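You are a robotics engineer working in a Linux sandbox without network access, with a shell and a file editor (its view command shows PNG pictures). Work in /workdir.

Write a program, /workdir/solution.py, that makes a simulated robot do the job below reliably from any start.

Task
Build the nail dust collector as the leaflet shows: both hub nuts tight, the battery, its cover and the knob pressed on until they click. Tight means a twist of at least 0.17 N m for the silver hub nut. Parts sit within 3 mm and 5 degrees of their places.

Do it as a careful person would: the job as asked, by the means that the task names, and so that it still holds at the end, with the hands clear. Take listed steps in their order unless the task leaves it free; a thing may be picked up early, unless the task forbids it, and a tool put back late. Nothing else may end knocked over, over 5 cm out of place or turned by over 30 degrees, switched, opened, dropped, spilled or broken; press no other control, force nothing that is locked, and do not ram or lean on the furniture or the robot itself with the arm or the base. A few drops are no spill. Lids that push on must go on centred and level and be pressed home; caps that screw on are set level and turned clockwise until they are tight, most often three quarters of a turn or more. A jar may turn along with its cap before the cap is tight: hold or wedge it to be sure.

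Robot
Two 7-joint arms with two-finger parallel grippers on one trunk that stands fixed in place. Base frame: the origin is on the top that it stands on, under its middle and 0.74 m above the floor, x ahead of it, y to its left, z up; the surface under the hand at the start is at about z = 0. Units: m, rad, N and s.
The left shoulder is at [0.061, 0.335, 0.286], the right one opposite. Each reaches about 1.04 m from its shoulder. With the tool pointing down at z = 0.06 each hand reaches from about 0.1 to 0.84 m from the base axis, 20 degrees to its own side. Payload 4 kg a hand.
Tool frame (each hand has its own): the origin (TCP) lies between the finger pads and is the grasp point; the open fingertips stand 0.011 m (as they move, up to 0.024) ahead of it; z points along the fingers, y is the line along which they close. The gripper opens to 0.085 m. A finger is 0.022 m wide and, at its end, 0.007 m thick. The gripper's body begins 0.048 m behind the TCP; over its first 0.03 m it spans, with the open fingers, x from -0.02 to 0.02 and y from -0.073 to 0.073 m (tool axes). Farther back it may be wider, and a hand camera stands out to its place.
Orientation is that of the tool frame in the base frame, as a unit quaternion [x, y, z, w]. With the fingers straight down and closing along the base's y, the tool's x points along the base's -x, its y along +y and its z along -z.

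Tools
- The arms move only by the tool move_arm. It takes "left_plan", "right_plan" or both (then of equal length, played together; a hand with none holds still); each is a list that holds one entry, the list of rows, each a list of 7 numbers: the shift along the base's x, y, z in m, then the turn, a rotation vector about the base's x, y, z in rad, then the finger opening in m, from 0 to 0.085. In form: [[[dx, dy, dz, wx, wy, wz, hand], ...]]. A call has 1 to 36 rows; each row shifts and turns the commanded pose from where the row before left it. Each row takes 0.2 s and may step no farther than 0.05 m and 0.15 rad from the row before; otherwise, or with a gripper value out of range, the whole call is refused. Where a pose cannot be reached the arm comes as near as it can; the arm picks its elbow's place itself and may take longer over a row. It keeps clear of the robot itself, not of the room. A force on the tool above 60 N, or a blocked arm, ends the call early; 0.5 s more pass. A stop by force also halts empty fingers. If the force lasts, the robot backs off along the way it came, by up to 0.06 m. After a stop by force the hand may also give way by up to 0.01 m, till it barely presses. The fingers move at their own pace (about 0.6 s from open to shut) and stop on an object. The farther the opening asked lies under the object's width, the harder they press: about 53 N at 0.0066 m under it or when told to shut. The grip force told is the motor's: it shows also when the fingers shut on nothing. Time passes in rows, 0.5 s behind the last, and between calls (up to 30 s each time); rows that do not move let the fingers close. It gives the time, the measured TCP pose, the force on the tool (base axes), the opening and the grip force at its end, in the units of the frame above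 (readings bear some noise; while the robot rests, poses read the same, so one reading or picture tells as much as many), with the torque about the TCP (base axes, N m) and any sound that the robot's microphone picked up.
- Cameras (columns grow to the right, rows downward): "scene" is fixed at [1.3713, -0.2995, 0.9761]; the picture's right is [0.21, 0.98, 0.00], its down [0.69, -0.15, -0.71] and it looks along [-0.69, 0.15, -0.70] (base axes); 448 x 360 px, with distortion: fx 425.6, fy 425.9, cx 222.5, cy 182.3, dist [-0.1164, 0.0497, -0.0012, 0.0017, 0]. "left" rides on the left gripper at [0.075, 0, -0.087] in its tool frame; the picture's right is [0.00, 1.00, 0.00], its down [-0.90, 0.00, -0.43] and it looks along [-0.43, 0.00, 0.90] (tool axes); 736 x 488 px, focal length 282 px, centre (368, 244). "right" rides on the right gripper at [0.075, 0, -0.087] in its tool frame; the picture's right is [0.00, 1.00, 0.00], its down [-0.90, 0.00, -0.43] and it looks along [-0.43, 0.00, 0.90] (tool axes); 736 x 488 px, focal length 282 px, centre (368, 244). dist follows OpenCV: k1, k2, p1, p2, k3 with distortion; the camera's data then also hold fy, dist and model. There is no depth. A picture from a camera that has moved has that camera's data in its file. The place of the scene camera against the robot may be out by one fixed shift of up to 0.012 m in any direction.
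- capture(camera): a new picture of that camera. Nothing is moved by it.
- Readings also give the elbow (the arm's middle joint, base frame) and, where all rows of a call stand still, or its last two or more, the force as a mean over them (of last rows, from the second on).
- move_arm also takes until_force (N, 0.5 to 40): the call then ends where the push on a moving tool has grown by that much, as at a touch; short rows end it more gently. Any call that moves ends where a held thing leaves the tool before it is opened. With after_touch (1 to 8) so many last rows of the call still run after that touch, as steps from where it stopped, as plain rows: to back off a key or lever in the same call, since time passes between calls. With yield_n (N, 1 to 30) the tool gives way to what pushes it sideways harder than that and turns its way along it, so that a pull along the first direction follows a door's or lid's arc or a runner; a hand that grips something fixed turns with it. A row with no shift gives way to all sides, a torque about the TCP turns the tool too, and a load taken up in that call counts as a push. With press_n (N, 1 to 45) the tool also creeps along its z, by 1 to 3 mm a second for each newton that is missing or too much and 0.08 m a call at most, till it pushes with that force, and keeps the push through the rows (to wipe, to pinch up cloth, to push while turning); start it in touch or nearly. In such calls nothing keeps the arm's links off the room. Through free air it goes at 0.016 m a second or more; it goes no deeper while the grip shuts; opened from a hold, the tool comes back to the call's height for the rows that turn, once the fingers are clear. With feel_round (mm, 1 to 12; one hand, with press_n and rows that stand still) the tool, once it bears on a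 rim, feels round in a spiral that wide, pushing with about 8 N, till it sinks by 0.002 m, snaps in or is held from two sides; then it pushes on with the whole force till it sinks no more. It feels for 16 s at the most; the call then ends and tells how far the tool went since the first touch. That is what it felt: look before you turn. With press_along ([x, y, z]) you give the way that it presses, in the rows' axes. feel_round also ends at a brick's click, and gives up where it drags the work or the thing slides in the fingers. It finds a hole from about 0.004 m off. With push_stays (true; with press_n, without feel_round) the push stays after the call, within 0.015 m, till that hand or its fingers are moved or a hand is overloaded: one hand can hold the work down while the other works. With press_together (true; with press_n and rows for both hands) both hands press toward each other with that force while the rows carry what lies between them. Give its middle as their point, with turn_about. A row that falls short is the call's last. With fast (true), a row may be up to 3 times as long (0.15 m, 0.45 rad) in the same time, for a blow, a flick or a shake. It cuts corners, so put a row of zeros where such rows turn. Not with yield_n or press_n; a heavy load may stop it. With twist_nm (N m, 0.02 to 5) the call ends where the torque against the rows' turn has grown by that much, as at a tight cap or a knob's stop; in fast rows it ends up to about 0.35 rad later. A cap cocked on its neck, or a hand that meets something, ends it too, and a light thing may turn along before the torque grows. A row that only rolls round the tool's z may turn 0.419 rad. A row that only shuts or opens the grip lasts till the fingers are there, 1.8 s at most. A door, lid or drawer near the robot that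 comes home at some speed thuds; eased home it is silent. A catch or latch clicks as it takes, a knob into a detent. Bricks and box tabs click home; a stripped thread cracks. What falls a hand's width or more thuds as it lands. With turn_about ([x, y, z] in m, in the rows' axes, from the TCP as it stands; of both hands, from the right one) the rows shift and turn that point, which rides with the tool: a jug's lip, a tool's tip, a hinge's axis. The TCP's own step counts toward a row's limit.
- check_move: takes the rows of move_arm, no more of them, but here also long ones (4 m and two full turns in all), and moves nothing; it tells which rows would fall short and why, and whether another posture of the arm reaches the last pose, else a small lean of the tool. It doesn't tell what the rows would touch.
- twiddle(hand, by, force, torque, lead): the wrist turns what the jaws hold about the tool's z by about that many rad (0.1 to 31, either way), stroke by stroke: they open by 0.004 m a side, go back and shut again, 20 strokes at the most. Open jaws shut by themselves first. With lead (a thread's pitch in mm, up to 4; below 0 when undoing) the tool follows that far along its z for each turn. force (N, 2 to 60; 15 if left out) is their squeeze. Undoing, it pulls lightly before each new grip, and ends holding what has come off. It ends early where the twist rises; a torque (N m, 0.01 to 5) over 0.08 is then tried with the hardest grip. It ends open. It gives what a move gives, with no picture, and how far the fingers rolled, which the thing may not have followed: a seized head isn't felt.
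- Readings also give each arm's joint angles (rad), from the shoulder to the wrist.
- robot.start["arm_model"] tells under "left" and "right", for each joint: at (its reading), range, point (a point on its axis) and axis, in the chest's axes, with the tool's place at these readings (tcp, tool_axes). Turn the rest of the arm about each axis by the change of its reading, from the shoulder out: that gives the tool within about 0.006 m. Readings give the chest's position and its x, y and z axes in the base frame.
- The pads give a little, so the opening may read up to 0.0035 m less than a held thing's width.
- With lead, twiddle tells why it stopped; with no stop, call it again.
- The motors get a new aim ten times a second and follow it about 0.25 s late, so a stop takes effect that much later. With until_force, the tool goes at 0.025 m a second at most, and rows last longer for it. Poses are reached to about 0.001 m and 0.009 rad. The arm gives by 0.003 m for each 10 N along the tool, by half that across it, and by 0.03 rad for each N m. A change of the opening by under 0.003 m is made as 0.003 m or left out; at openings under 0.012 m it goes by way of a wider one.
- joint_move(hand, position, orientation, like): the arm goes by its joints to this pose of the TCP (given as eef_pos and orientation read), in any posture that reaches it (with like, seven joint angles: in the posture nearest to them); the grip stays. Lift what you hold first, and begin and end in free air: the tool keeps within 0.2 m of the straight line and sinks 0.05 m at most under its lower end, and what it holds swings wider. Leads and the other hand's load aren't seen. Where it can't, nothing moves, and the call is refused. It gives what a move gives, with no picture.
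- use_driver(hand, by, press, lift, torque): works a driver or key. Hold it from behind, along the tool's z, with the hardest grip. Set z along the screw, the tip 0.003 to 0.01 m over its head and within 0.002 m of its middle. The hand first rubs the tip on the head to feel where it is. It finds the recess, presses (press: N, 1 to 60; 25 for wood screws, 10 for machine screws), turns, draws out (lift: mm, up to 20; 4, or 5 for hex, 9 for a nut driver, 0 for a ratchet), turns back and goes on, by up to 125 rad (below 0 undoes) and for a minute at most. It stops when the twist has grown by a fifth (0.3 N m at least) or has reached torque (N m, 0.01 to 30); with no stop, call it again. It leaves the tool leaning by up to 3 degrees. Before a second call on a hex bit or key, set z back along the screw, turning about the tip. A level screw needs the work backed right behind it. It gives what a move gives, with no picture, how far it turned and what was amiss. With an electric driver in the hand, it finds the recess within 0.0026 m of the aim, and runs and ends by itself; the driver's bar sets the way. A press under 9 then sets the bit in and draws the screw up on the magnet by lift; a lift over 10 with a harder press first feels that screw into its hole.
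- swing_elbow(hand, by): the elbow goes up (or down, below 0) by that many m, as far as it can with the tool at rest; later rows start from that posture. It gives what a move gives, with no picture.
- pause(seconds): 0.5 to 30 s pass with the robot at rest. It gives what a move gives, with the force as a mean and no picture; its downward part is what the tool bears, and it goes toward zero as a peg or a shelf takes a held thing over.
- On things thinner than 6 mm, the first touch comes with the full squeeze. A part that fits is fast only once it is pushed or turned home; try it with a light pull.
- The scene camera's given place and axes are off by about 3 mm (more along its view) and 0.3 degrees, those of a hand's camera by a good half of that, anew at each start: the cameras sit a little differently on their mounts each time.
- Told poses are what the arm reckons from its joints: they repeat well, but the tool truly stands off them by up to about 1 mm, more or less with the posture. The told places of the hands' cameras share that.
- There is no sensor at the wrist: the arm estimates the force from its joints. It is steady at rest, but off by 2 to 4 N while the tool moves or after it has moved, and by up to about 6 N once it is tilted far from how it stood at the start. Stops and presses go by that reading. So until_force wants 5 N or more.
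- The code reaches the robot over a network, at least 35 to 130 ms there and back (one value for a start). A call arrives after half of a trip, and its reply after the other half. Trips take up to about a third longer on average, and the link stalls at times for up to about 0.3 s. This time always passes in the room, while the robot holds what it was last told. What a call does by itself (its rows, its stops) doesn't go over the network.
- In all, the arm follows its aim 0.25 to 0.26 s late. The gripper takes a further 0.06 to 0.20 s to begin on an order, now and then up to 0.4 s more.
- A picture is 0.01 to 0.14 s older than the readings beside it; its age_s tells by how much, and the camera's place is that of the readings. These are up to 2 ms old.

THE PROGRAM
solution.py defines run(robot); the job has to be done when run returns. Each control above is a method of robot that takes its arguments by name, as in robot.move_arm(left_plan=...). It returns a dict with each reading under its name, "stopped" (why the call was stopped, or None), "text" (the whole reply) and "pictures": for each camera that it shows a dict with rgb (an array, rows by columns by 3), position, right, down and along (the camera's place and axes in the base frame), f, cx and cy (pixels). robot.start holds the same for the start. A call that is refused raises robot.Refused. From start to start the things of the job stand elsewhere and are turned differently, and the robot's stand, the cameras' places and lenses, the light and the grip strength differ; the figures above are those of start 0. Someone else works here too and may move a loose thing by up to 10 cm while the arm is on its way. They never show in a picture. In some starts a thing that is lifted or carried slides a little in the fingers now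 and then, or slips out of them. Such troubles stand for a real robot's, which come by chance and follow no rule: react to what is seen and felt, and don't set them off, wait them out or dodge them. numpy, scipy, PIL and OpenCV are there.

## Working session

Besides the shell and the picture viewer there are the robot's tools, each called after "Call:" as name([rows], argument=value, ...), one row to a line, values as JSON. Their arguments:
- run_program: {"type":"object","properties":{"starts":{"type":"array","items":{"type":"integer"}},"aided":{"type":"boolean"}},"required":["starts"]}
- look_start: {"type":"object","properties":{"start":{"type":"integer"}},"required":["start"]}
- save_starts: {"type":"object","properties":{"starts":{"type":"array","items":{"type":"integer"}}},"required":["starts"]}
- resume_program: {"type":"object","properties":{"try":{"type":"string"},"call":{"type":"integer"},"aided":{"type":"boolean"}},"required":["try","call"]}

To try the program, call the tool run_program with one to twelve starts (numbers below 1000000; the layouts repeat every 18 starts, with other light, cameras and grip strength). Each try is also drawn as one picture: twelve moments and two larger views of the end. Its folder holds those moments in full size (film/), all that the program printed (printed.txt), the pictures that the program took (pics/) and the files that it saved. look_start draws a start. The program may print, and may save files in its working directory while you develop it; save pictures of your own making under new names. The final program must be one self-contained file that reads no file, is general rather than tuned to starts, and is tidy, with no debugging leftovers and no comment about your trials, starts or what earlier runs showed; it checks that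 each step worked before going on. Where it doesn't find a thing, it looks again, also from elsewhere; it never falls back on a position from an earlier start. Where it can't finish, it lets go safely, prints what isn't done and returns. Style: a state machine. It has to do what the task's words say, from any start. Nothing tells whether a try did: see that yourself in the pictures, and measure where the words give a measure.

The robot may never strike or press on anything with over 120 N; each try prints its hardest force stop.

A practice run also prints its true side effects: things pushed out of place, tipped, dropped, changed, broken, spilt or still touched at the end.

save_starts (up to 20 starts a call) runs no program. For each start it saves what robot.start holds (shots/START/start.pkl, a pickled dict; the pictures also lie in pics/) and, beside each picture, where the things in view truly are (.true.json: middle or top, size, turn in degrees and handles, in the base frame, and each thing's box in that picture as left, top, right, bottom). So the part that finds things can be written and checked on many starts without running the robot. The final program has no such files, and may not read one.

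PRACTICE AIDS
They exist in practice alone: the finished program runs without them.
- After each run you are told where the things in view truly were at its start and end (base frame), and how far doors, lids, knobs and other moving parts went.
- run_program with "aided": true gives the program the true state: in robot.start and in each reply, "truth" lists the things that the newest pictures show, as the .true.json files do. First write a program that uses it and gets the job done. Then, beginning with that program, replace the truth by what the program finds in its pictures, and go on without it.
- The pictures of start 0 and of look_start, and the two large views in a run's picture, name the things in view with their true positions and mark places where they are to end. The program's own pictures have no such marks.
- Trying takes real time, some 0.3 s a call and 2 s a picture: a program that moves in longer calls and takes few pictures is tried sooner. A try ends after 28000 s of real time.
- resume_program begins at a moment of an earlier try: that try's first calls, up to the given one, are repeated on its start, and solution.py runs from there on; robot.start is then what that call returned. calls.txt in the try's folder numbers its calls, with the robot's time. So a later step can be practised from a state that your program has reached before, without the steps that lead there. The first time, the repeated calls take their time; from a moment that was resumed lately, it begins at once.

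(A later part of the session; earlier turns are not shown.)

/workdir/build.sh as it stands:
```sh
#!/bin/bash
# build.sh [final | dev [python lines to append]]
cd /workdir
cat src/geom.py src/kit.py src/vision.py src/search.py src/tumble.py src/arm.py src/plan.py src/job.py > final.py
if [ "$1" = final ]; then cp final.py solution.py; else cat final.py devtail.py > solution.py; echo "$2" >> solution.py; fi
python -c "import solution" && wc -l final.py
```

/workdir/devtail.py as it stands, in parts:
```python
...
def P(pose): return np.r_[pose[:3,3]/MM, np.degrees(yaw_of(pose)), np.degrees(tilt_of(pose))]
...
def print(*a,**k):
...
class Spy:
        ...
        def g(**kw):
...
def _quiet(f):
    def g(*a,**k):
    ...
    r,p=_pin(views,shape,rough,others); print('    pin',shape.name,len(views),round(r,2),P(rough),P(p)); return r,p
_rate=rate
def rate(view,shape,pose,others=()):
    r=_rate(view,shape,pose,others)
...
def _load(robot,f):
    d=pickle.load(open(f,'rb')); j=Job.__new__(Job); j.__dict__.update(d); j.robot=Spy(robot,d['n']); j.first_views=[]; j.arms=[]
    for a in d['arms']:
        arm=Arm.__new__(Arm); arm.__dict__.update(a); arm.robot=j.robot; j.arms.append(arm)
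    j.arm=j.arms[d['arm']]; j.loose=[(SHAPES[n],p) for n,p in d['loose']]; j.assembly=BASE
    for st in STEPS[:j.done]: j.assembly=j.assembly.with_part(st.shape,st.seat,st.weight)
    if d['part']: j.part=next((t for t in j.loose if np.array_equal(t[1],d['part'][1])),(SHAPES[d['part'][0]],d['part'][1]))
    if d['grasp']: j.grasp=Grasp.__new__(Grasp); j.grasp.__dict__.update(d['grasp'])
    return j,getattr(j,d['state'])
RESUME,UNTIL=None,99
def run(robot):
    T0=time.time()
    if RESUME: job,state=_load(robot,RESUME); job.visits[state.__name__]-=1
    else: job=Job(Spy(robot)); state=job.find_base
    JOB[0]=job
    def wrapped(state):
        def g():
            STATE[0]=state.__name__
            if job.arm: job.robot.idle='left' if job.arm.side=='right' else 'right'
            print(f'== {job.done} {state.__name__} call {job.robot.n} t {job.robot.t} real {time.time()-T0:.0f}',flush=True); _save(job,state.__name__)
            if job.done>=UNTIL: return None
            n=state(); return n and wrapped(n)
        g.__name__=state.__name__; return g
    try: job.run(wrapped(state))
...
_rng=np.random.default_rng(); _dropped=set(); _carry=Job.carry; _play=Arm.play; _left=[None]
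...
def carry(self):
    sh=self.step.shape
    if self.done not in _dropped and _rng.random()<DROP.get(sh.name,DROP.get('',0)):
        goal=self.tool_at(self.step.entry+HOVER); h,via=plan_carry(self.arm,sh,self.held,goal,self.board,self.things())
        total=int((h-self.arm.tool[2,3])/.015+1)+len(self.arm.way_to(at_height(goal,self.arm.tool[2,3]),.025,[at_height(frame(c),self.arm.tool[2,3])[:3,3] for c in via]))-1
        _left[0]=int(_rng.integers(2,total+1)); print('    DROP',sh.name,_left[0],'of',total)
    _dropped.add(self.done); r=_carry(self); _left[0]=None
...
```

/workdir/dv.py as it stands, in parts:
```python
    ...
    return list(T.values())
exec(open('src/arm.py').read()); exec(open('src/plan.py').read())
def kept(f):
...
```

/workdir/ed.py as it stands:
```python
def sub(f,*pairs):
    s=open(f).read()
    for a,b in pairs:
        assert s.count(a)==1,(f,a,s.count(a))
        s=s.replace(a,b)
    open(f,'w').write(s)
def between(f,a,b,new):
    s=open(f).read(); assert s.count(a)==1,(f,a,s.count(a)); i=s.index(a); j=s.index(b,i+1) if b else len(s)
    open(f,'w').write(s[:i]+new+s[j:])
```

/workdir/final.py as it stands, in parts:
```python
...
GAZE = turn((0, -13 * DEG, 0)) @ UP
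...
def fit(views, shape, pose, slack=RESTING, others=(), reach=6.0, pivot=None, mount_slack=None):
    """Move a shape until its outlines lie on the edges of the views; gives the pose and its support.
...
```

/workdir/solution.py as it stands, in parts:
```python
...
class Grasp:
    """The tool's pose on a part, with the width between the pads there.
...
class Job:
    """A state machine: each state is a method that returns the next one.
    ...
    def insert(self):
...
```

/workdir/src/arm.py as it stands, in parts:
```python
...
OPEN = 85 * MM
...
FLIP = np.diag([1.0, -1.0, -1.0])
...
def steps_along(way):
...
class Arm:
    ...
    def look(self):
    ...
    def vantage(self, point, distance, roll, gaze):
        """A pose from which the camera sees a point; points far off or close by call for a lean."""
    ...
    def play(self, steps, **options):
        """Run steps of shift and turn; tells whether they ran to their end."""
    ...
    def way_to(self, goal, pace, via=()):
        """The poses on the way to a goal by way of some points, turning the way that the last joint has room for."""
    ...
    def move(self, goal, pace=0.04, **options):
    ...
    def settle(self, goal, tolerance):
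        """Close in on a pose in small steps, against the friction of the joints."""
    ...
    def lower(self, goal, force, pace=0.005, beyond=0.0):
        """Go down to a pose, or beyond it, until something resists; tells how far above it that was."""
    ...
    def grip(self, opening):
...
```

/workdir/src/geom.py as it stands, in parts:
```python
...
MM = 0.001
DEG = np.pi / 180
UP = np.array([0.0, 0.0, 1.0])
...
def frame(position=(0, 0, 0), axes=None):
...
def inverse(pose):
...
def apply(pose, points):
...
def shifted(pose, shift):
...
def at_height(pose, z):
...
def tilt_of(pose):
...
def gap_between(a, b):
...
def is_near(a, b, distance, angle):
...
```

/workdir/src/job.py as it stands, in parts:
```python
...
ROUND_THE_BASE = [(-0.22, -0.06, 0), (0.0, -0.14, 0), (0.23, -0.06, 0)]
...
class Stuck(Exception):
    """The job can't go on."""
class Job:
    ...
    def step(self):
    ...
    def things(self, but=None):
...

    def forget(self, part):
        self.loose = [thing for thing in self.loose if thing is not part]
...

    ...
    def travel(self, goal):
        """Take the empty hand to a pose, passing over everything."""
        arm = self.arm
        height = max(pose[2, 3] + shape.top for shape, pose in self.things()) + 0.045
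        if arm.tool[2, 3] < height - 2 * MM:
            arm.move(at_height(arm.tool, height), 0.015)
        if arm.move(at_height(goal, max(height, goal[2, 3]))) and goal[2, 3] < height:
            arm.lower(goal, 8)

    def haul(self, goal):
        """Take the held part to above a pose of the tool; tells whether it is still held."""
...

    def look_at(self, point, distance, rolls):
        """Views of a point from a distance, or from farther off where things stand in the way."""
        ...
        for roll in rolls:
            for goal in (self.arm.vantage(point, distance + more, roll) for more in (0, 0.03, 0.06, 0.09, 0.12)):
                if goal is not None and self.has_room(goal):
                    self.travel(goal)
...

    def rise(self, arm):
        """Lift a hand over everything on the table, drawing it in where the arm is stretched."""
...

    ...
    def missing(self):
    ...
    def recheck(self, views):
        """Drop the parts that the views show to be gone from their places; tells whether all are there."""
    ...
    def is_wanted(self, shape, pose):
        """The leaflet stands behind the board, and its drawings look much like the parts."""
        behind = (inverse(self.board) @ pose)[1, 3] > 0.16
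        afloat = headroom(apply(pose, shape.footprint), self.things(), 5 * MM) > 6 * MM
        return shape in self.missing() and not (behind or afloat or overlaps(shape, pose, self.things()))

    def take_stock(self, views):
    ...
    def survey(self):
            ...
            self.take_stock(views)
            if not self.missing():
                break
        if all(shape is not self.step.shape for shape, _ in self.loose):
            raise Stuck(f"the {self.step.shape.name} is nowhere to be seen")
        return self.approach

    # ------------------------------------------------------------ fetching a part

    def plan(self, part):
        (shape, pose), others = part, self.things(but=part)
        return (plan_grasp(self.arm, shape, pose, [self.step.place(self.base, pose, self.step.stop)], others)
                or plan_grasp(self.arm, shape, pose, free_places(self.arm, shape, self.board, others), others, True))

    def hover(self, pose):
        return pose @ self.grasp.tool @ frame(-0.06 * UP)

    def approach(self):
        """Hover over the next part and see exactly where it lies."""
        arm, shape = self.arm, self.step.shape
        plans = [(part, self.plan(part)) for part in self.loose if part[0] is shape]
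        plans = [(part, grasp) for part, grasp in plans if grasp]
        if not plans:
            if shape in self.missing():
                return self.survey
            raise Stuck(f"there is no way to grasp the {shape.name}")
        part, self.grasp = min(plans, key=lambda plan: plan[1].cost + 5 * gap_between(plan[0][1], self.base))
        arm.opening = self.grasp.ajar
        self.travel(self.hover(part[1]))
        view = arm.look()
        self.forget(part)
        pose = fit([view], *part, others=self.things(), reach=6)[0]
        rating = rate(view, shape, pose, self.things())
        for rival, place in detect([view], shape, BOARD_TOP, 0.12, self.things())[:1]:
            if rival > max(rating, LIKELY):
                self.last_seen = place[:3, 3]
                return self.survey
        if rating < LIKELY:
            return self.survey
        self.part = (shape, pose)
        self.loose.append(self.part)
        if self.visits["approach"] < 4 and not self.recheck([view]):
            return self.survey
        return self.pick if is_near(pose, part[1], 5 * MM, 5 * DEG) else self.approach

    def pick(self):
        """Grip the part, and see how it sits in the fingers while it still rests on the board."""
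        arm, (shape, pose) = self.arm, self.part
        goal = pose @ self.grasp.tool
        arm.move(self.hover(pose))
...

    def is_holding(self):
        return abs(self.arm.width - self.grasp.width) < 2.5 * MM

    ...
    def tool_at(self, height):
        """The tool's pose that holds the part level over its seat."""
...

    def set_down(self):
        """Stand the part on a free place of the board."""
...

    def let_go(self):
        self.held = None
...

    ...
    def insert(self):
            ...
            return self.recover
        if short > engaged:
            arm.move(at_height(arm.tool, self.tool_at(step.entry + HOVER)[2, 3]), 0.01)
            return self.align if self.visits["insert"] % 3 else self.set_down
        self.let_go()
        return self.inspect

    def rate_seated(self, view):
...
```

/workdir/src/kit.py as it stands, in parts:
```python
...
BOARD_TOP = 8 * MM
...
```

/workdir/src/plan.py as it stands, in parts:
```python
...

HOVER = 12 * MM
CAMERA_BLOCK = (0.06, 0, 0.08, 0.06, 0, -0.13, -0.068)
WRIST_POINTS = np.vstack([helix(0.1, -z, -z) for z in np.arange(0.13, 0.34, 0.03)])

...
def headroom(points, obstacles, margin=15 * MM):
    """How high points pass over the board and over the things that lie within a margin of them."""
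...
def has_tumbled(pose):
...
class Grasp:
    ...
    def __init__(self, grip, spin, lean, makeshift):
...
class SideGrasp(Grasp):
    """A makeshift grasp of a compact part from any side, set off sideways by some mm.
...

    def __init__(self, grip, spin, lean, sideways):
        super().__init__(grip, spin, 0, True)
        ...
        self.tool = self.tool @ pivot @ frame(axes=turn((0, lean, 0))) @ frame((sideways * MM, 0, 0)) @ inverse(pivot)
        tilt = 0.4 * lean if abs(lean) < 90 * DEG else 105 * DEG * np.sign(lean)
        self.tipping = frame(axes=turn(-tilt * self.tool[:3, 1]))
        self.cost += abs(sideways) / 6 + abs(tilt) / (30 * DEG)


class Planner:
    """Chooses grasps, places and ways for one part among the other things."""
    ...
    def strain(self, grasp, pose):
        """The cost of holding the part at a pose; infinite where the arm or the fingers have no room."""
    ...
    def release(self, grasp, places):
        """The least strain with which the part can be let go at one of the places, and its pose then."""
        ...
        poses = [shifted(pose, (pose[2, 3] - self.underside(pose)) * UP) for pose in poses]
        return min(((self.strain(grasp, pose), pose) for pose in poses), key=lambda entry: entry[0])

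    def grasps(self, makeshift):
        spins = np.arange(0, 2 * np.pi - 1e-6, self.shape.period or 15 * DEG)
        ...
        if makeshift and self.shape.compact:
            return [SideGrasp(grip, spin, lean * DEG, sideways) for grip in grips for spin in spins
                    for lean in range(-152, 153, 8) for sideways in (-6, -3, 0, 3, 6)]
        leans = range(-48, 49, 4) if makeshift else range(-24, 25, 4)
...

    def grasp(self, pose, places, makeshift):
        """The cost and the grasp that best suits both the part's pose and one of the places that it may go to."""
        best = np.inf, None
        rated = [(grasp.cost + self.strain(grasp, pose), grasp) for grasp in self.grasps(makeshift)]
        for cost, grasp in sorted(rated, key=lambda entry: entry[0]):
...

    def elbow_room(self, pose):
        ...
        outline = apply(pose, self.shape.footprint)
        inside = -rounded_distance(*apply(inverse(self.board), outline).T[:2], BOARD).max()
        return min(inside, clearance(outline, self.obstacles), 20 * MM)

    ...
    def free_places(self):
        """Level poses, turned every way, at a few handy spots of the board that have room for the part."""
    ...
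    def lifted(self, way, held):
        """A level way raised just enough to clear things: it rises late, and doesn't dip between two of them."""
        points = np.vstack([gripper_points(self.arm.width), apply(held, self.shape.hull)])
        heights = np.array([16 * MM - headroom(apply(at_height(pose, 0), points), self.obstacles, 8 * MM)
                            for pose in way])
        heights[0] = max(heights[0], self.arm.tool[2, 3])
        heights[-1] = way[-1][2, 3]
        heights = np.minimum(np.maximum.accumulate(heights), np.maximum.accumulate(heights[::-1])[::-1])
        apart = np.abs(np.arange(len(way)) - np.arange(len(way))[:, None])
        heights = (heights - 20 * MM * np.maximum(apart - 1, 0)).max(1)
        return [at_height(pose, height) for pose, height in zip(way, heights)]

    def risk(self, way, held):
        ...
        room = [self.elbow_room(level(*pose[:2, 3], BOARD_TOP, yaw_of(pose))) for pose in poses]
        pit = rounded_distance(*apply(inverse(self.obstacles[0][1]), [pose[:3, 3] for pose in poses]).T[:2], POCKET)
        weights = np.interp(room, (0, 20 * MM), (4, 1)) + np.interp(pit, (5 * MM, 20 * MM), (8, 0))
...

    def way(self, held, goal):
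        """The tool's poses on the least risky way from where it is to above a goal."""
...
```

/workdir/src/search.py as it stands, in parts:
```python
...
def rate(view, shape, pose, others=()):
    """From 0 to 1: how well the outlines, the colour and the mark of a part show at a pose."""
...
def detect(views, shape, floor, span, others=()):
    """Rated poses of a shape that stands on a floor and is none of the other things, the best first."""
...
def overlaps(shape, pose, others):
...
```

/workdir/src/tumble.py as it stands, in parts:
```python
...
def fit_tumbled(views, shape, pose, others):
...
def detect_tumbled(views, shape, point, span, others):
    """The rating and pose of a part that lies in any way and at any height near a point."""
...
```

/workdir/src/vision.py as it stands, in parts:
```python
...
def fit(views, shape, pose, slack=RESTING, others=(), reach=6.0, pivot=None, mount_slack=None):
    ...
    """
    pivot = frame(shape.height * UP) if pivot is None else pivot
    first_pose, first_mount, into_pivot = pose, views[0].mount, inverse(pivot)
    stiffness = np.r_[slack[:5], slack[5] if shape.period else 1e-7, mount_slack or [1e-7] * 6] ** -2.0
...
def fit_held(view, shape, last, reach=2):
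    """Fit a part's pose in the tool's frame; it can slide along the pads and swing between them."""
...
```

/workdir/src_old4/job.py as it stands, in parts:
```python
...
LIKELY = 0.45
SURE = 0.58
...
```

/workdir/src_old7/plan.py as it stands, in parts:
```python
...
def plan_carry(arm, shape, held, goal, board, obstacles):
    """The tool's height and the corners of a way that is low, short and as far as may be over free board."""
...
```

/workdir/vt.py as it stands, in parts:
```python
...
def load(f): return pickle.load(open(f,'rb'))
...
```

```bash
cd /workdir && python - <<'E'
from ed import *
sub('src/plan.py',
('''        """A level way raised just enough to clear things: it rises late, and doesn't dip between two of them."""
''','''        """A way that rises just enough, and just in time, to clear the things along it."""
'''),
('''        heights[0] = max(heights[0], self.arm.tool[2, 3])
        heights[-1] = way[-1][2, 3]
        heights = np.minimum(np.maximum.accumulate(heights), np.maximum.accumulate(heights[::-1])[::-1])
        apart = np.abs(np.arange(len(way)) - np.arange(len(way))[:, None])
        heights = (heights - 20 * MM * np.maximum(apart - 1, 0)).max(1)
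''','''        heights = np.maximum(heights, [pose[2, 3] for pose in way])
        ahead = np.arange(len(way)) - np.arange(len(way))[:, None]
        heights = (heights - 20 * MM * np.maximum(ahead - 1, 0)).max(1)
'''),
("inverse(self.obstacles[0][1])","inverse(self.board)"),
('''    def __init__(self, grip, spin, lean, sideways):''','''    def __init__(self, grip, spin, lean, sideways, upside_down):'''),
('''        tilt = 0.4 * lean if abs(lean) < 90 * DEG else 105 * DEG * np.sign(lean)
''','''        tilt = np.sign(lean) * (105 * DEG if upside_down else min(0.4 * abs(lean), 35 * DEG))
'''),
("    def grasps(self, makeshift):","    def grasps(self, pose, makeshift):"),
('''            return [SideGrasp(grip, spin, lean * DEG, sideways) for grip in grips for spin in spins
                    for lean in range(-152, 153, 8) for sideways in (-6, -3, 0, 3, 6)]''',
'''            return [SideGrasp(grip, spin, lean * DEG, sideways, tilt_of(pose) > 135 * DEG) for grip in grips
                    for spin in spins for lean in range(-152, 153, 8) for sideways in (-6, -3, 0, 3, 6)]'''),
("self.grasps(makeshift)]","self.grasps(pose, makeshift)]"),
("        return min(((self.strain(grasp, pose), pose) for pose in poses), key=lambda entry: entry[0])",
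 "        return min(((self.strain(grasp, pose), pose) for pose in poses), key=lambda entry: entry[0], default=NOTHING)"),
("        best = np.inf, None\n","        best = NOTHING\n"),
("HOVER = 12 * MM\n","HOVER = 12 * MM\nNOTHING = np.inf, None\n"),
)
sub('src/job.py',
("""        height = max(pose[2, 3] + shape.top for shape, pose in self.things()) + 0.045
""","""        height = max(apply(pose, shape.hull)[:, 2].max() for shape, pose in self.things()) + 0.045
"""),
("""        arm = self.arm
        height, via = plan_carry(arm, self.step.shape, self.held, goal, self.board, self.things())
        if arm.tool[2, 3] > height - 2 * MM or arm.move(at_height(arm.tool, height), 0.015):
            arm.move(at_height(goal, max(height, goal[2, 3])), 0.025, via)
        return self.is_holding()
""","""        way = self.planner().way(self.held, goal)
        self.arm.play(steps_along(self.arm.way_to(way[0], 0.015) + way[1:]))
        return self.is_holding()
"""),
("""    def forget(self, part):""","""    def planner(self, but=None):
        return Planner(self.arm, self.step.shape, self.board, self.things(but))

    def forget(self, part):"""),
("    def look_at(self, point, distance, rolls):","    def look_at(self, point, distance, rolls, gaze=GAZE):"),
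("""            for goal in (self.arm.vantage(point, distance + more, roll) for more in (0, 0.03, 0.06, 0.09, 0.12)):
""","""            for goal in (self.arm.vantage(point, distance + more, roll, gaze) for more in np.arange(5) * 0.03):
"""),
("""    def rise(self, arm):""","""    def look_round(self, point):
        return self.look_at(point, 0.22, (2.3, 1.15, 0, -1.15, -2.3), OBLIQUE)

    def rise(self, arm):"""),
("""        afloat = headroom(apply(pose, shape.footprint), self.things(), 5 * MM) > 6 * MM
        return shape in self.missing() and not (behind or afloat or overlaps(shape, pose, self.things()))
""","""        afloat = headroom(apply(pose, shape.hull), self.things()) > 6 * MM
        sunk = tilt_of(pose) < 3 * DEG and overlaps(shape, pose, self.things())
        return shape in self.missing() and not (behind or afloat or sunk)
"""),
("""            if not self.missing():
                break
        if all(shape""","""            if not self.missing():
                return self.approach
        return self.hunt

    def hunt(self):
        \"\"\"A part that stands nowhere may have tumbled, or have come to rest on top of something.\"\"\"
        points = list(apply(self.board, [(0, 0, 0)] + ROUND_THE_BASE))
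        for point in points if self.last_seen is None else [self.last_seen] + points:
            views = self.look_round(point * (1, 1, 0) + 0.04 * UP) if self.missing() else []
            for shape in self.missing():
                rating, pose = detect_tumbled(views, shape, point, 0.12, self.things())
                if rating > SURE and self.is_wanted(shape, pose):
                    self.loose.append((shape, pose))
        if all(shape"""),
)
between('src/job.py','    def plan(self, part):','    def is_holding(self):','''    def plan(self, part):
        """The cost and the grasp for taking a part to its seat or, failing that, to a free place."""
        planner, pose = self.planner(but=part), part[1]
        cost, grasp = planner.grasp(pose, [self.step.place(self.base, pose, self.step.stop)], False)
        if grasp is None or has_tumbled(pose):
            return planner.grasp(pose, planner.free_places(), True)
        return cost, grasp

    def hover(self, pose):
        return pose @ self.grasp.tool @ frame(-0.06 * UP)

    def approach(self):
        """Hover over the next part and see exactly where it lies. One that has strayed onto the base goes first."""
        arm, shape = self.arm, self.step.shape
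        plans = [(*self.plan(part), part) for part in self.loose if part[0] is shape]
        plans = [(cost + 5 * gap_between(part[1], self.base) - 99 * (part[1][2, 3] > 2 * BOARD_TOP), grasp, part)
                 for cost, grasp, part in plans if grasp]
        if not plans:
            if shape in self.missing():
                return self.survey
            raise Stuck(f"there is no way to grasp the {shape.name}")
        _, self.grasp, self.part = min(plans, key=lambda plan: plan[0])
        if has_tumbled(self.part[1]):
            return self.salvage
        arm.opening, expected = self.grasp.ajar, self.part[1]
        self.travel(self.hover(expected))
        view = arm.look()
        self.forget(self.part)
        pose = fit([view], shape, expected, others=self.things(), reach=6)[0]
        rating = rate(view, shape, pose, self.things())
        for rival, place in detect([view], shape, BOARD_TOP, 0.12, self.things())[:1]:
            if rival > max(rating, LIKELY):
                self.last_seen = place[:3, 3]
                return self.survey
        if rating < LIKELY:
            return self.survey
        self.part = (shape, pose)
        self.loose.append(self.part)
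        if self.visits["approach"] < 4 and not self.recheck([view]):
            return self.survey
        return self.pick if is_near(pose, expected, 5 * MM, 5 * DEG) else self.approach

    def take_hold(self, pose):
        """Go down to the part and shut the fingers; tells whether they have met it."""
        goal = pose @ self.grasp.tool
        if self.arm.lower(goal, 8) > 2.5 * MM:
            return False
        self.arm.settle(goal, 0.8 * MM)
        self.arm.grip(self.grasp.width - 7 * MM)
        return self.is_holding()

    def pick(self):
        """Grip the part, and see how it sits in the fingers while it still rests on the board."""
        arm, (shape, pose) = self.arm, self.part
        arm.move(self.hover(pose))
        if self.take_hold(pose):
            view = arm.look()
            resting, support = fit([view], shape, pose, others=self.things(but=self.part), reach=4)
            if support > LIKELY and gap_between(resting, pose) < 4 * MM:
                self.forget(self.part)
                self.held = inverse(view.tool) @ resting
                self.bias = inverse(fit_held(view, shape, self.held)[0]) @ self.held
                return self.set_down if self.grasp.makeshift else self.carry
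        arm.grip(self.grasp.ajar)
        arm.move(self.hover(pose), 0.02)
        return self.approach

    def salvage(self):
        """Take a part that has tumbled, at the pose that views from all round give."""
        arm, (shape, pose) = self.arm, self.part
        arm.opening = OPEN
        views = self.look_round(apply(pose, shape.middle))
        pose, support = fit_tumbled(views, shape, pose, self.things(but=self.part))
        self.forget(self.part)
        if support < LIKELY:
            return self.survey
        self.part = (shape, pose)
        self.loose.append(self.part)
        grasp = self.plan(self.part)[1]
        if grasp is None:
            return self.approach
        self.grasp, arm.opening, goal = grasp, grasp.ajar, pose @ grasp.tool
        self.travel(shifted(goal, 0.05 * (UP - goal[2, 1] * goal[:3, 1])))
        if not self.take_hold(pose):
            self.let_go()
            return self.salvage
        self.forget(self.part)
        self.held = inverse(grasp.tool)
        return self.set_down

''')
between('src/job.py','    def set_down(self):','    def let_go(self):','''    def set_down(self, upside_down=False):
        """Put the part on a free place of the board. How it then lies is noted where no picture would tell."""
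        arm, planner = self.arm, self.planner()
        _, pose = planner.release(self.grasp, planner.free_places() or [self.part[1]])
        goal = pose @ inverse(self.held)
        if not self.haul(shifted(goal, HOVER * UP)):
            return self.recover
        arm.lower(goal, 8, 0.003, beyond=2 * MM)
        self.last_seen = pose[:3, 3]
        self.let_go()
        if upside_down:
            pose = pose @ frame(planner.shape.top * UP, FLIP)
        if tilt_of(pose) < 90 * DEG:
            return self.survey
        self.loose.append((planner.shape, pose))
        return self.approach

''')
sub('src/job.py',
("""        if short > engaged:
            arm.move(at_height(arm.tool, self.tool_at(step.entry + HOVER)[2, 3]), 0.01)
            return self.align if self.visits["insert"] % 3 else self.set_down
        self.let_go()
        return self.inspect
""","""        no_thread = step.finish == "screw" and short < -3.5 * MM
        if short <= engaged and not no_thread:
            self.let_go()
            return self.inspect
        arm.move(at_height(arm.tool, self.tool_at(step.entry + HOVER)[2, 3]), 0.01)
        if no_thread:
            return self.set_down(upside_down=True)
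        return self.align if self.visits["insert"] % 3 else self.set_down
"""))
E
grep -h -A1 -E "^== [45] insert" runs/01[3-9]*/dev.txt | grep lower | awk '{print $2}' | sort -n | awk '{a[NR]=$1} END{print NR; for(i=1;i<=12;i++) printf "%s ",a[i]; print "...",a[NR-2],a[NR-1],a[NR]}'
```

```text
95
-6.1 -0.6 -0.5 -0.4 -0.4 -0.4 -0.3 -0.3 -0.3 -0.3 -0.3 -0.3 ... 0.3 0.4 0.5
```

```bash
cd /workdir && python - <<'E'
from ed import *
sub('src/vision.py',('''    pivot = frame(shape.height * UP) if pivot is None else pivot
''','''    if not views:
        return pose, 0.0
    pivot = frame(shape.height * UP) if pivot is None else pivot
'''))
sub('devtail.py',
("""h,via=plan_carry(self.arm,sh,self.held,goal,self.board,self.things())
        total=int((h-self.arm.tool[2,3])/.015+1)+len(self.arm.way_to(at_height(goal,self.arm.tool[2,3]),.025,[at_height(frame(c),self.arm.tool[2,3])[:3,3] for c in via]))-1
""","""way=self.planner().way(self.held,goal)
        total=len(self.arm.way_to(way[0],.015))+len(way)-2
"""),
("_left[0]=int(_rng.integers(2,total+1))","_left[0]=int(_rng.integers(max(2,int(LATE*total)),total+1))"),
("DROP={}\n","DROP={}; LATE=0\n"),
("j.grasp=Grasp.__new__(Grasp);","j.grasp=Grasp.__new__(Grasp); j.grasp.tipping=frame();"),
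("_rate=rate\n","""_dt=_quiet(detect_tumbled)
def detect_tumbled(views,shape,point,span,others):
    t=time.time(); r,p=_dt(views,shape,point,span,others); print('    tumbled',shape.name,len(views),round(r,2),P(p),'middle',apply(p,shape.middle)/MM,round(time.time()-t),'s'); return r,p
_plan=Job.plan
def plan(self,part):
    t=time.time(); c,g=_plan(self,part)
    if g is None or g.makeshift: print('    plan',part[0].name,P(part[1]),round(c,1),g and ('slant',round(180-np.degrees(tilt_of(part[1]@g.tool))),'lean',round(180-np.degrees(tilt_of(g.tool))),'tip',round(np.degrees(tilt_of(g.tipping)))),round(time.time()-t),'s')
    return c,g
Job.plan=plan
_rate=rate
"""))
E
./build.sh dev "" && cat > t22.py <<'E'
# offline: plan grasps and ways from saved states
import sys,glob,time,pickle,numpy as np
sys.path.insert(0,'.'); import solution as S
from solution import *
class R: Refused=Exception; start=None
import builtins; print=builtins.print
S.Spy=lambda r,n=0:r
for run in sys.argv[1:]:
    for f in sorted(glob.glob(run+'/s[0-9]*.pkl')):
        d=pickle.load(open(f,'rb'))
        if d['state']=='pick':
            j,_=S._load(R(),f); t=time.time(); c,g=j.plan(j.part); same=g and np.allclose(g.tool,j.grasp.tool); tp=time.time()-t
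        if d['state']=='carry':
            j,_=S._load(R(),f); t=time.time(); way=j.planner().way(j.held,j.tool_at(j.step.entry+HOVER))
            pts=np.array([(inverse(j.base)@w@j.held)[:3,3] for w in way])/MM
            print(f[9:16],j.step.shape.name[:7],same,f'{tp:.1f} {time.time()-t:.1f}s',pts[[0,len(pts)//2],:2].round().astype(int).tolist(),pts[:,2].round().astype(int).tolist())
E
python t22.py runs/019_start52 runs/019_start53
```

```text
1577 final.py
start52 motor True 0.0 1.9s [[184, -177], [48, -115]] [16, 16, 19, 32, 32, 32, 32, 32, 42, 42, 42, 42, 42, 42, 42, 42, 42, 42]
start52 motor True 0.0 1.7s [[264, -177], [220, -35]] [16, 16, 16, 16, 16, 16, 16, 16, 25, 25, 25, 28, 28, 42, 50, 50, 50, 50, 50]
start52 impelle True 0.2 1.4s [[170, -77], [35, -47]] [22, 42, 50, 53, 53, 53, 53, 53, 53, 64, 84, 84, 84, 84]
start52 impelle True 0.1 1.8s [[317, -92], [167, -52]] [16, 16, 16, 16, 16, 16, 16, 16, 30, 50, 50, 50, 64, 84, 84, 84, 84]
start52 hub nut True 0.4 0.5s [[-11, -136], [20, -60]] [39, 42, 42, 44, 50, 50, 54, 63, 75, 84, 84, 84]
start52 hub nut True 0.4 0.8s [[-71, -136], [8, -106]] [16, 16, 16, 16, 22, 42, 42, 45, 45, 64, 84, 84, 84]
start52 battery True 0.0 0.2s [[-56, -191], [-30, -129]] [16, 16, 16, 16, 22, 42, 42, 42, 42]
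start52 knob True 0.2 0.1s [[99, -133], [60, -131]] [16, 16, 22, 42, 53, 53, 53]
start52 battery True 0.0 0.2s [[-30, -184], [-30, -108]] [16, 16, 31, 51, 51, 51, 51, 51]
start52 shroud True 0.1 1.4s [[-224, 50], [-117, 15]] [22, 42, 50, 63, 66, 86, 86, 86, 86, 86, 86, 86, 86, 86]
start52 filter True 0.0 1.3s [[169, 43], [68, 14]] [56, 76, 96, 116, 116, 116, 116, 116, 116, 116, 116, 116, 116, 116]
start52 filter True 0.0 1.3s [[277, 43], [150, 19]] [16, 16, 16, 16, 36, 56, 76, 96, 116, 116, 116, 116, 116, 116]
start52 grille True 0.0 2.7s [[-222, -166], [-112, -63]] [48, 68, 88, 96, 96, 116, 116, 116, 116, 116, 116, 116, 116, 116, 116, 116, 116]
start52 wrist r True 0.0 2.2s [[-222, -61], [-176, 79]] [16, 16, 16, 16, 16, 16, 16, 16, 22, 42, 42, 58, 58, 58, 59, 79, 99, 119, 119, 119]
start53 motor True 0.0 2.1s [[185, -177], [60, -100]] [16, 16, 16, 16, 29, 42, 42, 42, 53, 53, 53, 53, 53, 53, 53, 53, 53]
start53 motor True 0.0 1.9s [[265, -176], [211, -33]] [16, 16, 16, 16, 16, 16, 16, 16, 16, 25, 25, 25, 28, 28, 42, 50, 50, 50, 50, 50]
start53 impelle True 0.1 2.1s [[179, -155], [62, -83]] [16, 22, 42, 42, 42, 42, 53, 53, 53, 53, 53, 64, 84, 84, 84, 84]
start53 impelle True 0.0 2.1s [[327, -58], [178, -66]] [24, 24, 24, 24, 24, 24, 24, 24, 24, 24, 27, 48, 48, 63, 83, 83, 83, 83]
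start53 hub nut True 0.4 0.5s [[-10, -138], [20, -60]] [39, 42, 42, 42, 42, 54, 60, 63, 64, 84, 84, 84]
start53 hub nut True 0.4 0.7s [[-70, -137], [8, -105]] [16, 33, 33, 33, 40, 42, 42, 42, 61, 75, 84, 84, 84]
start53 battery True 0.0 0.2s [[-55, -192], [-30, -130]] [16, 16, 16, 16, 22, 42, 42, 42, 42]
start53 knob True 0.2 0.0s [[65, -135], [60, -100]] [38, 42, 42, 53, 53, 53]
start53 battery True 0.0 0.5s [[59, -191], [-17, -139]] [16, 16, 16, 16, 16, 16, 31, 51, 51, 51, 51]
start53 shroud True 0.0 1.6s [[-224, 50], [-113, 24]] [23, 43, 63, 66, 86, 86, 86, 86, 86, 86, 86, 86, 86, 86]
start53 filter True 0.0 1.2s [[170, 43], [68, 13]] [56, 76, 96, 116, 116, 116, 116, 116, 116, 116, 116, 116, 116, 116]
start53 filter True 0.0 1.2s [[278, 43], [151, 20]] [16, 16, 16, 16, 36, 56, 76, 96, 116, 116, 116, 116, 116, 116]
start53 grille True 0.0 2.5s [[-221, -165], [-9, -136]] [16, 16, 16, 22, 42, 42, 42, 54, 56, 56, 58, 58, 58, 76, 96, 116, 116, 116, 116, 116, 116, 116]
start53 wrist r True 0.0 1.9s [[-221, -62], [-175, 79]] [16, 16, 16, 16, 16, 22, 42, 42, 42, 42, 58, 58, 58, 59, 79, 99, 119, 119, 119]
```

```bash
cd /workdir && grep -E "^== .* recover" runs/019_start60/dev.txt; grep -E "^== 1 (survey|carry)" runs/019_start55/dev.txt; n=$(grep -E "^== .* recover" runs/019_start60/dev.txt | awk '{printf "%04d",$5}'); ./build.sh dev "RESUME='/workdir/runs/019_start60/s$n.pkl'; UNTIL=6"
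```

```text
== 4 recover call 184 t 317.4 real 409
== 1 carry call 72 t 134.5 real 193
== 1 survey call 106 t 199.3 real 307
1577 final.py
```

Call:
resume_program(try="019_start60", call=184, aided=true)

```text
start 60: the program ran to its end; ended at 948 s after 171 calls; force stops 0; side effects: none; picture: runs/020_start60/film.png
truly, at the start (base frame, m): dust collector base middle [0.567, 0.112, 0.029], turned -180.0 degrees; fan motor middle [0.381, 0.289, 0.037], turned -174.0 degrees; fan impeller middle [0.397, 0.189, 0.018], turned -180.0 degrees; pleated dust filter middle [0.397, 0.069, 0.021], turned -180.0 degrees; fan motor middle [0.228, 0.291, 0.033], turned -63.0 degrees; fan impeller middle [0.263, 0.171, 0.018], turned 106.0 degrees; pleated dust filter middle [0.289, 0.069, 0.021], turned -180.0 degrees; fan shroud middle [0.791, 0.063, 0.046], turned -180.0 degrees; steel grille middle [0.788, 0.279, 0.018], turned -180.0 degrees; wrist rest middle [0.789, 0.174, 0.048], turned -180.0 degrees; silver hub nut middle [0.637, 0.25, 0.014], turned -180.0 degrees; silver hub nut middle [0.593, 0.255, 0.014], turned -15.0 degrees; orange battery pack middle [0.621, 0.305, 0.02], turned -180.0 degrees; battery cover middle [0.506, 0.304, 0.015], turned -180.0 degrees; speed knob middle [0.483, 0.241, 0.016], turned 134.0 degrees; dust collector leaflet middle [0.629, -0.156, 0.133], turned -169.0 degrees
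truly, at the end (base frame, m): dust collector base middle [0.567, 0.112, 0.029], turned -180.0 degrees; fan motor middle [0.611, 0.107, 0.049], turned -179.0 degrees; fan impeller middle [0.612, 0.108, 0.056], turned 180.0 degrees; pleated dust filter middle [0.397, 0.069, 0.021], turned -180.0 degrees; fan motor middle [0.522, 0.107, 0.049], turned 2.0 degrees; fan impeller middle [0.522, 0.107, 0.056], turned 106.0 degrees; pleated dust filter middle [0.289, 0.069, 0.021], turned -180.0 degrees; fan shroud middle [0.791, 0.063, 0.046], turned -180.0 degrees; steel grille middle [0.789, 0.279, 0.018], turned -180.0 degrees; wrist rest middle [0.789, 0.174, 0.048], turned -180.0 degrees; silver hub nut middle [0.611, 0.107, 0.072], turned 173.0 degrees; silver hub nut middle [0.522, 0.107, 0.072], turned 39.0 degrees; orange battery pack middle [0.621, 0.305, 0.02], turned -180.0 degrees; battery cover middle [0.506, 0.304, 0.015], turned -180.0 degrees; speed knob middle [0.483, 0.241, 0.016], turned 134.0 degrees; dust collector board middle [0.567, 0.174, 0.004], turned -180.0 degrees
the hub nut slipped out
done 6 real 1129
```

```bash
cd /workdir && cat > dd.sh <<'E'
#!/bin/bash
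# dd.sh RUN : condensed dev log
grep -vE "^\s+(look|lower -?0\.|fit base|detect)|stops so far|rolled|torque asked" runs/$1*/dev.txt | sed 's/  */ /g' | cut -c1-${2:-170} | awk '/^==/{printf "\n%s %s(%s):",$2,$3,$5; next} {printf " |%s",$0}'; echo
E
chmod +x dd.sh; ./dd.sh 020
```

```text
4 recover(184): |the hub nut slipped out
4 survey(185): | pin hub nut 3 0.29 [756.1 -46.35 8. 0. 0. ] [756.64 -48.64 -0. 0. 0. ] | pin hub nut 3 0.23 [636.27 233.38 34. 0. 0. ] [637.13 231.35 34. -1.49 0. ] | pin hub nut 3 0.85 [604.06 187.07 34. -0. 0. ] [602.59 177.92 27.59 -3.92 35.27]
4 approach(218): | plan hub nut [602.59 177.92 27.59 -3.92 35.27] 26.4 ('slant', 27, 'lean', 8, 'tip', 3) 2 s
4 salvage(218): | fit hub nut 0.82 [-0.19 0.12 -0.24 -0. 0.98] | plan hub nut [602.42 177.88 27.31 -4.21 34.93] 28.2 ('slant', 43, 'lean', 8, 'tip', 3) 2 s
4 set_down(237):
4 survey(241): | pin hub nut 3 0.91 [425.82 221.98 8. 0. 0. ] [425.66 221.65 8. -0.17 0. ]
4 approach(262): | lower 1.1 [2.2 1.6 0.9] [ 0.38 -0.26] | fit hub nut 0.91 [-0.4 0.52 0. 0. 0. ] | rate hub nut 0.91
4 pick(267): | fit hub nut 0.9 [0.43 0.17 0. 0. 0. ] | fit hub nut 0.92 [-0.01 0.01 0.15 0. 0.58]
4 carry(274):
4 align(275): | held 0.95 slid [ 0.08 0.01 -0.13] [-0. 0.33 -0. ]
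4 insert(277):
4 inspect(283): | fit hub nut 0.92 [-0.01 -0.1 0. 0. 0. ] | rate hub nut 0.92 | fit hub nut 0.68 [-0.9 0.29 0. -0. 0. ] | rate hub nut 0.69
4 screw(286): | lower 1.0 [1.5 0.5 0. ] [-0.22 0.24]
4 screw(290):
4 screw(294):
4 screw(298):
4 tick_off(308): |step 5: hub nut fitted
5 approach(308): | fit hub nut 0.92 [-0.22 -0.53 -0. 0. 0. ] | rate hub nut 0.92
5 pick(313): | lower -1.5 [2.2 0.6 0. ] [ 0.16 -0.21] | fit hub nut 0.95 [ 0.03 -0.42 -0. 0. 0. ] | fit hub nut 0.96 [ 0.06 -0.02 0.03 -0. 0.25]
5 carry(318):
5 align(319): | held 0.88 slid [ 0.05 -0. -0.06] [-0. 0.52 -0. ]
5 insert(321):
5 inspect(328): | fit hub nut 0.92 [-0.02 0.29 0. 0. 0. ] | rate hub nut 0.92 | fit hub nut 0.68 [-0.88 0.63 0. 0. 0. ] | rate hub nut 0.68
5 screw(331):
5 screw(335):
5 screw(339):
5 screw(344):
5 tick_off(355): |step 6: hub nut fitted
6 approach(355):
```

```bash
cd /workdir && python - <<'E'
from ed import *
sub('devtail.py',("""    if RESUME: job,state=_load(robot,RESUME); job.visits[state.__name__]-=1
""","""    global UNTIL
    if RESUME:
        import glob
        def miss(f):
            d=pickle.load(open(f,'rb'))
            return 9 if d['arm'] is None else sum(np.abs(a['tool'][:3,3]-robot.start[a['side']+'_eef_pos']).sum() for a in d['arms'])
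        f=min(sorted(glob.glob(RESUME),reverse=True),key=miss); print('resumed',f,miss(f))
        job,state=_load(robot,f); job.visits=Counter(); UNTIL=min(UNTIL,job.done+MORE)
"""),("RESUME,UNTIL=None,99","RESUME,UNTIL,MORE=None,99,1"))
E
for s in 25 26 28 29 30 31 33 35 37 38; do echo $s $(grep -E "^== .* recover" runs/016_start$s/dev.txt | awk '{printf "%s@%s ",$2,$5}'); done; python -c "
import pickle; d=pickle.load(open('runs/016_start28/s0074.pkl','rb')); print(d.keys(), d['grasp'].keys(), d['arms'][0].keys())"; ./build.sh dev "RESUME='/workdir/runs/016_start*/s[0-9]*.pkl'"
```

```text
25 1@90 2@141
26 0@50
28 1@74
29 2@97 4@169
30 0@50 1@115 4@211
31 0@50 1@100 3@179 6@333 7@415 8@491 9@572
33 1@73 2@125
35 0@65 1@118 2@170 3@223
37 1@73 4@184 6@311 7@383 9@502 10@555 13@655
38 0@51 2@136 3@191 4@250 5@488
dict_keys(['board', 'base', 'held', 'bias', 'last_seen', 'done', 'visits', 'arms', 'arm', 'loose', 'part', 'grasp', 'state', 'n']) dict_keys(['width', 'makeshift', 'tool', 'cost', 'ajar']) dict_keys(['side', 'sense', 'shoulder', 'opening', 'mount', 'sounds', 'tool', 'force', 'width', 'joints'])
1577 final.py
```

Call:
resume_program(try="016_start28", call=74, aided=true)

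```text
start 28: the program ran to its end; ended at 668 s after 274 calls; force stops 0; side effects: none; picture: runs/021_start28/film.png
truly, at the start (base frame, m): dust collector base middle [0.485, -0.121, 0.029], turned 136.0 degrees; fan motor middle [0.477, 0.135, 0.037], turned 142.0 degrees; fan impeller middle [0.418, 0.053, 0.018], turned 136.0 degrees; pleated dust filter middle [0.334, -0.033, 0.021], turned 136.0 degrees; fan motor middle [0.42, 0.191, 0.037], turned 127.0 degrees; fan impeller middle [0.339, 0.168, 0.018], turned -44.0 degrees; pleated dust filter middle [0.257, 0.043, 0.021], turned 136.0 degrees; fan shroud middle [0.61, -0.314, 0.046], turned 136.0 degrees; steel grille middle [0.76, -0.158, 0.018], turned 136.0 degrees; wrist rest middle [0.687, -0.233, 0.048], turned 136.0 degrees; silver hub nut middle [0.651, -0.098, 0.014], turned 15.0 degrees; silver hub nut middle [0.566, -0.009, 0.014], turned -5.0 degrees; orange battery pack middle [0.659, -0.023, 0.02], turned 136.0 degrees; battery cover middle [0.577, 0.058, 0.015], turned 136.0 degrees; speed knob middle [0.502, 0.04, 0.016], turned 105.0 degrees; dust collector leaflet middle [0.293, -0.303, 0.133], turned 127.0 degrees
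truly, at the end (base frame, m): dust collector base middle [0.485, -0.121, 0.029], turned 136.0 degrees; fan motor middle [0.514, -0.155, 0.049], turned 135.0 degrees; fan impeller middle [0.418, 0.053, 0.018], turned 136.0 degrees; pleated dust filter middle [0.33, -0.035, 0.021], turned 135.0 degrees; fan motor middle [0.45, -0.093, 0.049], turned -134.0 degrees; fan impeller middle [0.339, 0.168, 0.018], turned -44.0 degrees; pleated dust filter middle [0.257, 0.043, 0.021], turned 136.0 degrees; fan shroud middle [0.61, -0.314, 0.046], turned 136.0 degrees; steel grille middle [0.76, -0.158, 0.018], turned 136.0 degrees; wrist rest middle [0.687, -0.233, 0.048], turned 136.0 degrees; silver hub nut middle [0.651, -0.098, 0.014], turned 15.0 degrees; silver hub nut middle [0.566, -0.009, 0.014], turned -5.0 degrees; orange battery pack middle [0.659, -0.023, 0.02], turned 136.0 degrees; battery cover middle [0.577, 0.058, 0.015], turned 136.0 degrees; speed knob middle [0.502, 0.04, 0.016], turned 105.0 degrees; dust collector board middle [0.529, -0.077, 0.004], turned 136.0 degrees
the motor slipped out
the motor slipped out
done 2 real 531
```

Call:
resume_program(try="016_start26", call=50, aided=true)

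```text
start 26: the program ran to its end; ended at 635 s after 273 calls; force stops 0; side effects: none; picture: runs/022_start26/film.png
truly, at the start (base frame, m): dust collector base middle [0.501, -0.109, 0.029], turned 135.0 degrees; fan motor middle [0.497, 0.147, 0.037], turned 141.0 degrees; fan impeller middle [0.436, 0.066, 0.018], turned 135.0 degrees; pleated dust filter middle [0.351, -0.018, 0.021], turned 135.0 degrees; fan motor middle [0.413, 0.211, 0.037], turned 145.0 degrees; fan impeller middle [0.363, 0.141, 0.018], turned 155.0 degrees; pleated dust filter middle [0.275, 0.059, 0.021], turned 135.0 degrees; fan shroud middle [0.623, -0.303, 0.046], turned 135.0 degrees; steel grille middle [0.775, -0.15, 0.018], turned 135.0 degrees; wrist rest middle [0.7, -0.224, 0.048], turned 135.0 degrees; silver hub nut middle [0.648, -0.062, 0.014], turned 135.0 degrees; silver hub nut middle [0.591, -0.006, 0.014], turned 78.0 degrees; orange battery pack middle [0.676, -0.013, 0.02], turned 135.0 degrees; battery cover middle [0.596, 0.069, 0.015], turned 135.0 degrees; speed knob middle [0.552, 0.033, 0.016], turned 135.0 degrees; dust collector leaflet middle [0.234, -0.229, 0.133], turned 133.0 degrees
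truly, at the end (base frame, m): dust collector base middle [0.501, -0.109, 0.029], turned 135.0 degrees; fan motor middle [0.529, -0.143, 0.049], turned 134.0 degrees; fan impeller middle [0.436, 0.066, 0.018], turned 135.0 degrees; pleated dust filter middle [0.351, -0.018, 0.021], turned 135.0 degrees; fan motor middle [0.413, 0.211, 0.037], turned 145.0 degrees; fan impeller middle [0.363, 0.141, 0.018], turned 155.0 degrees; pleated dust filter middle [0.275, 0.059, 0.021], turned 135.0 degrees; fan shroud middle [0.623, -0.303, 0.046], turned 135.0 degrees; steel grille middle [0.775, -0.15, 0.018], turned 135.0 degrees; wrist rest middle [0.7, -0.224, 0.048], turned 135.0 degrees; silver hub nut middle [0.648, -0.062, 0.014], turned 135.0 degrees; silver hub nut middle [0.591, -0.006, 0.014], turned 78.0 degrees; orange battery pack middle [0.676, -0.013, 0.02], turned 135.0 degrees; battery cover middle [0.596, 0.069, 0.015], turned 135.0 degrees; speed knob middle [0.555, 0.04, 0.016], turned 132.0 degrees; dust collector board middle [0.545, -0.065, 0.004], turned 135.0 degrees
the motor slipped out
done 1 real 500
```

Call:
resume_program(try="016_start30", call=211, aided=true)

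```text
start 30: the program ran to its end; ended at 882 s after 228 calls; force stops 0; side effects: none; picture: runs/023_start30/film.png
truly, at the start (base frame, m): dust collector base middle [0.498, -0.12, 0.029], turned 135.0 degrees; fan motor middle [0.493, 0.136, 0.037], turned 141.0 degrees; fan impeller middle [0.433, 0.055, 0.018], turned 135.0 degrees; pleated dust filter middle [0.348, -0.03, 0.021], turned 135.0 degrees; fan motor middle [0.436, 0.193, 0.037], turned 126.0 degrees; fan impeller middle [0.327, 0.154, 0.018], turned 19.0 degrees; pleated dust filter middle [0.271, 0.047, 0.021], turned 135.0 degrees; fan shroud middle [0.621, -0.314, 0.046], turned 135.0 degrees; steel grille middle [0.772, -0.16, 0.018], turned 135.0 degrees; wrist rest middle [0.698, -0.234, 0.048], turned 135.0 degrees; silver hub nut middle [0.645, -0.072, 0.014], turned 135.0 degrees; silver hub nut middle [0.602, -0.03, 0.014], turned 135.0 degrees; orange battery pack middle [0.673, -0.023, 0.02], turned 135.0 degrees; battery cover middle [0.592, 0.058, 0.015], turned 135.0 degrees; speed knob middle [0.548, 0.022, 0.016], turned 135.0 degrees; dust collector leaflet middle [0.28, -0.25, 0.133], turned 142.0 degrees
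truly, at the end (base frame, m): dust collector base middle [0.498, -0.12, 0.029], turned 135.0 degrees; fan motor middle [0.526, -0.155, 0.049], turned 136.0 degrees; fan impeller middle [0.526, -0.154, 0.056], turned 134.0 degrees; pleated dust filter middle [0.348, -0.03, 0.021], turned 135.0 degrees; fan motor middle [0.464, -0.092, 0.049], turned 135.0 degrees; fan impeller middle [0.464, -0.091, 0.056], turned 19.0 degrees; pleated dust filter middle [0.271, 0.047, 0.021], turned 135.0 degrees; fan shroud middle [0.621, -0.314, 0.046], turned 135.0 degrees; steel grille middle [0.772, -0.16, 0.018], turned 135.0 degrees; wrist rest middle [0.698, -0.234, 0.048], turned 135.0 degrees; silver hub nut middle [0.526, -0.155, 0.072], turned 119.0 degrees; silver hub nut middle [0.574, -0.096, 0.032], turned 139.0 degrees; orange battery pack middle [0.673, -0.023, 0.02], turned 135.0 degrees; battery cover middle [0.592, 0.058, 0.015], turned 135.0 degrees; speed knob middle [0.548, 0.022, 0.016], turned 135.0 degrees; dust collector board middle [0.542, -0.076, 0.004], turned 135.0 degrees
the hub nut slipped out
done 5 real 667
```

Call:
resume_program(try="016_start33", call=125, aided=true)

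```text
start 33: the program ran to its end; ended at 360 s after 85 calls; force stops 0; side effects: none; picture: runs/024_start33/film.png
truly, at the start (base frame, m): dust collector base middle [0.503, -0.114, 0.029], turned 136.0 degrees; fan motor middle [0.495, 0.142, 0.037], turned 142.0 degrees; fan impeller middle [0.435, 0.06, 0.018], turned 136.0 degrees; pleated dust filter middle [0.351, -0.026, 0.021], turned 136.0 degrees; fan motor middle [0.397, 0.238, 0.037], turned 1.0 degrees; fan impeller middle [0.36, 0.134, 0.018], turned 156.0 degrees; pleated dust filter middle [0.274, 0.05, 0.021], turned 136.0 degrees; fan shroud middle [0.628, -0.306, 0.046], turned 136.0 degrees; steel grille middle [0.778, -0.151, 0.018], turned 136.0 degrees; wrist rest middle [0.704, -0.226, 0.048], turned 136.0 degrees; silver hub nut middle [0.649, -0.065, 0.014], turned 136.0 degrees; silver hub nut middle [0.579, -0.011, 0.014], turned 148.0 degrees; orange battery pack middle [0.676, -0.015, 0.02], turned 136.0 degrees; battery cover middle [0.594, 0.065, 0.015], turned 136.0 degrees; speed knob middle [0.525, 0.05, 0.016], turned -26.0 degrees; dust collector leaflet middle [0.289, -0.288, 0.133], turned 125.0 degrees
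truly, at the end (base frame, m): dust collector base middle [0.503, -0.114, 0.029], turned 136.0 degrees; fan motor middle [0.531, -0.149, 0.049], turned 135.0 degrees; fan impeller middle [0.531, -0.149, 0.056], turned 138.0 degrees; pleated dust filter middle [0.351, -0.026, 0.021], turned 136.0 degrees; fan motor middle [0.468, -0.086, 0.049], turned -45.0 degrees; fan impeller middle [0.36, 0.134, 0.018], turned 156.0 degrees; pleated dust filter middle [0.274, 0.05, 0.021], turned 136.0 degrees; fan shroud middle [0.628, -0.306, 0.046], turned 136.0 degrees; steel grille middle [0.778, -0.151, 0.018], turned 136.0 degrees; wrist rest middle [0.704, -0.226, 0.048], turned 136.0 degrees; silver hub nut middle [0.649, -0.065, 0.014], turned 136.0 degrees; silver hub nut middle [0.579, -0.011, 0.014], turned 148.0 degrees; orange battery pack middle [0.676, -0.015, 0.02], turned 136.0 degrees; battery cover middle [0.594, 0.065, 0.015], turned 136.0 degrees; speed knob middle [0.525, 0.05, 0.016], turned -26.0 degrees; dust collector board middle [0.546, -0.07, 0.004], turned 136.0 degrees
the impeller slipped out
done 3 real 103
```

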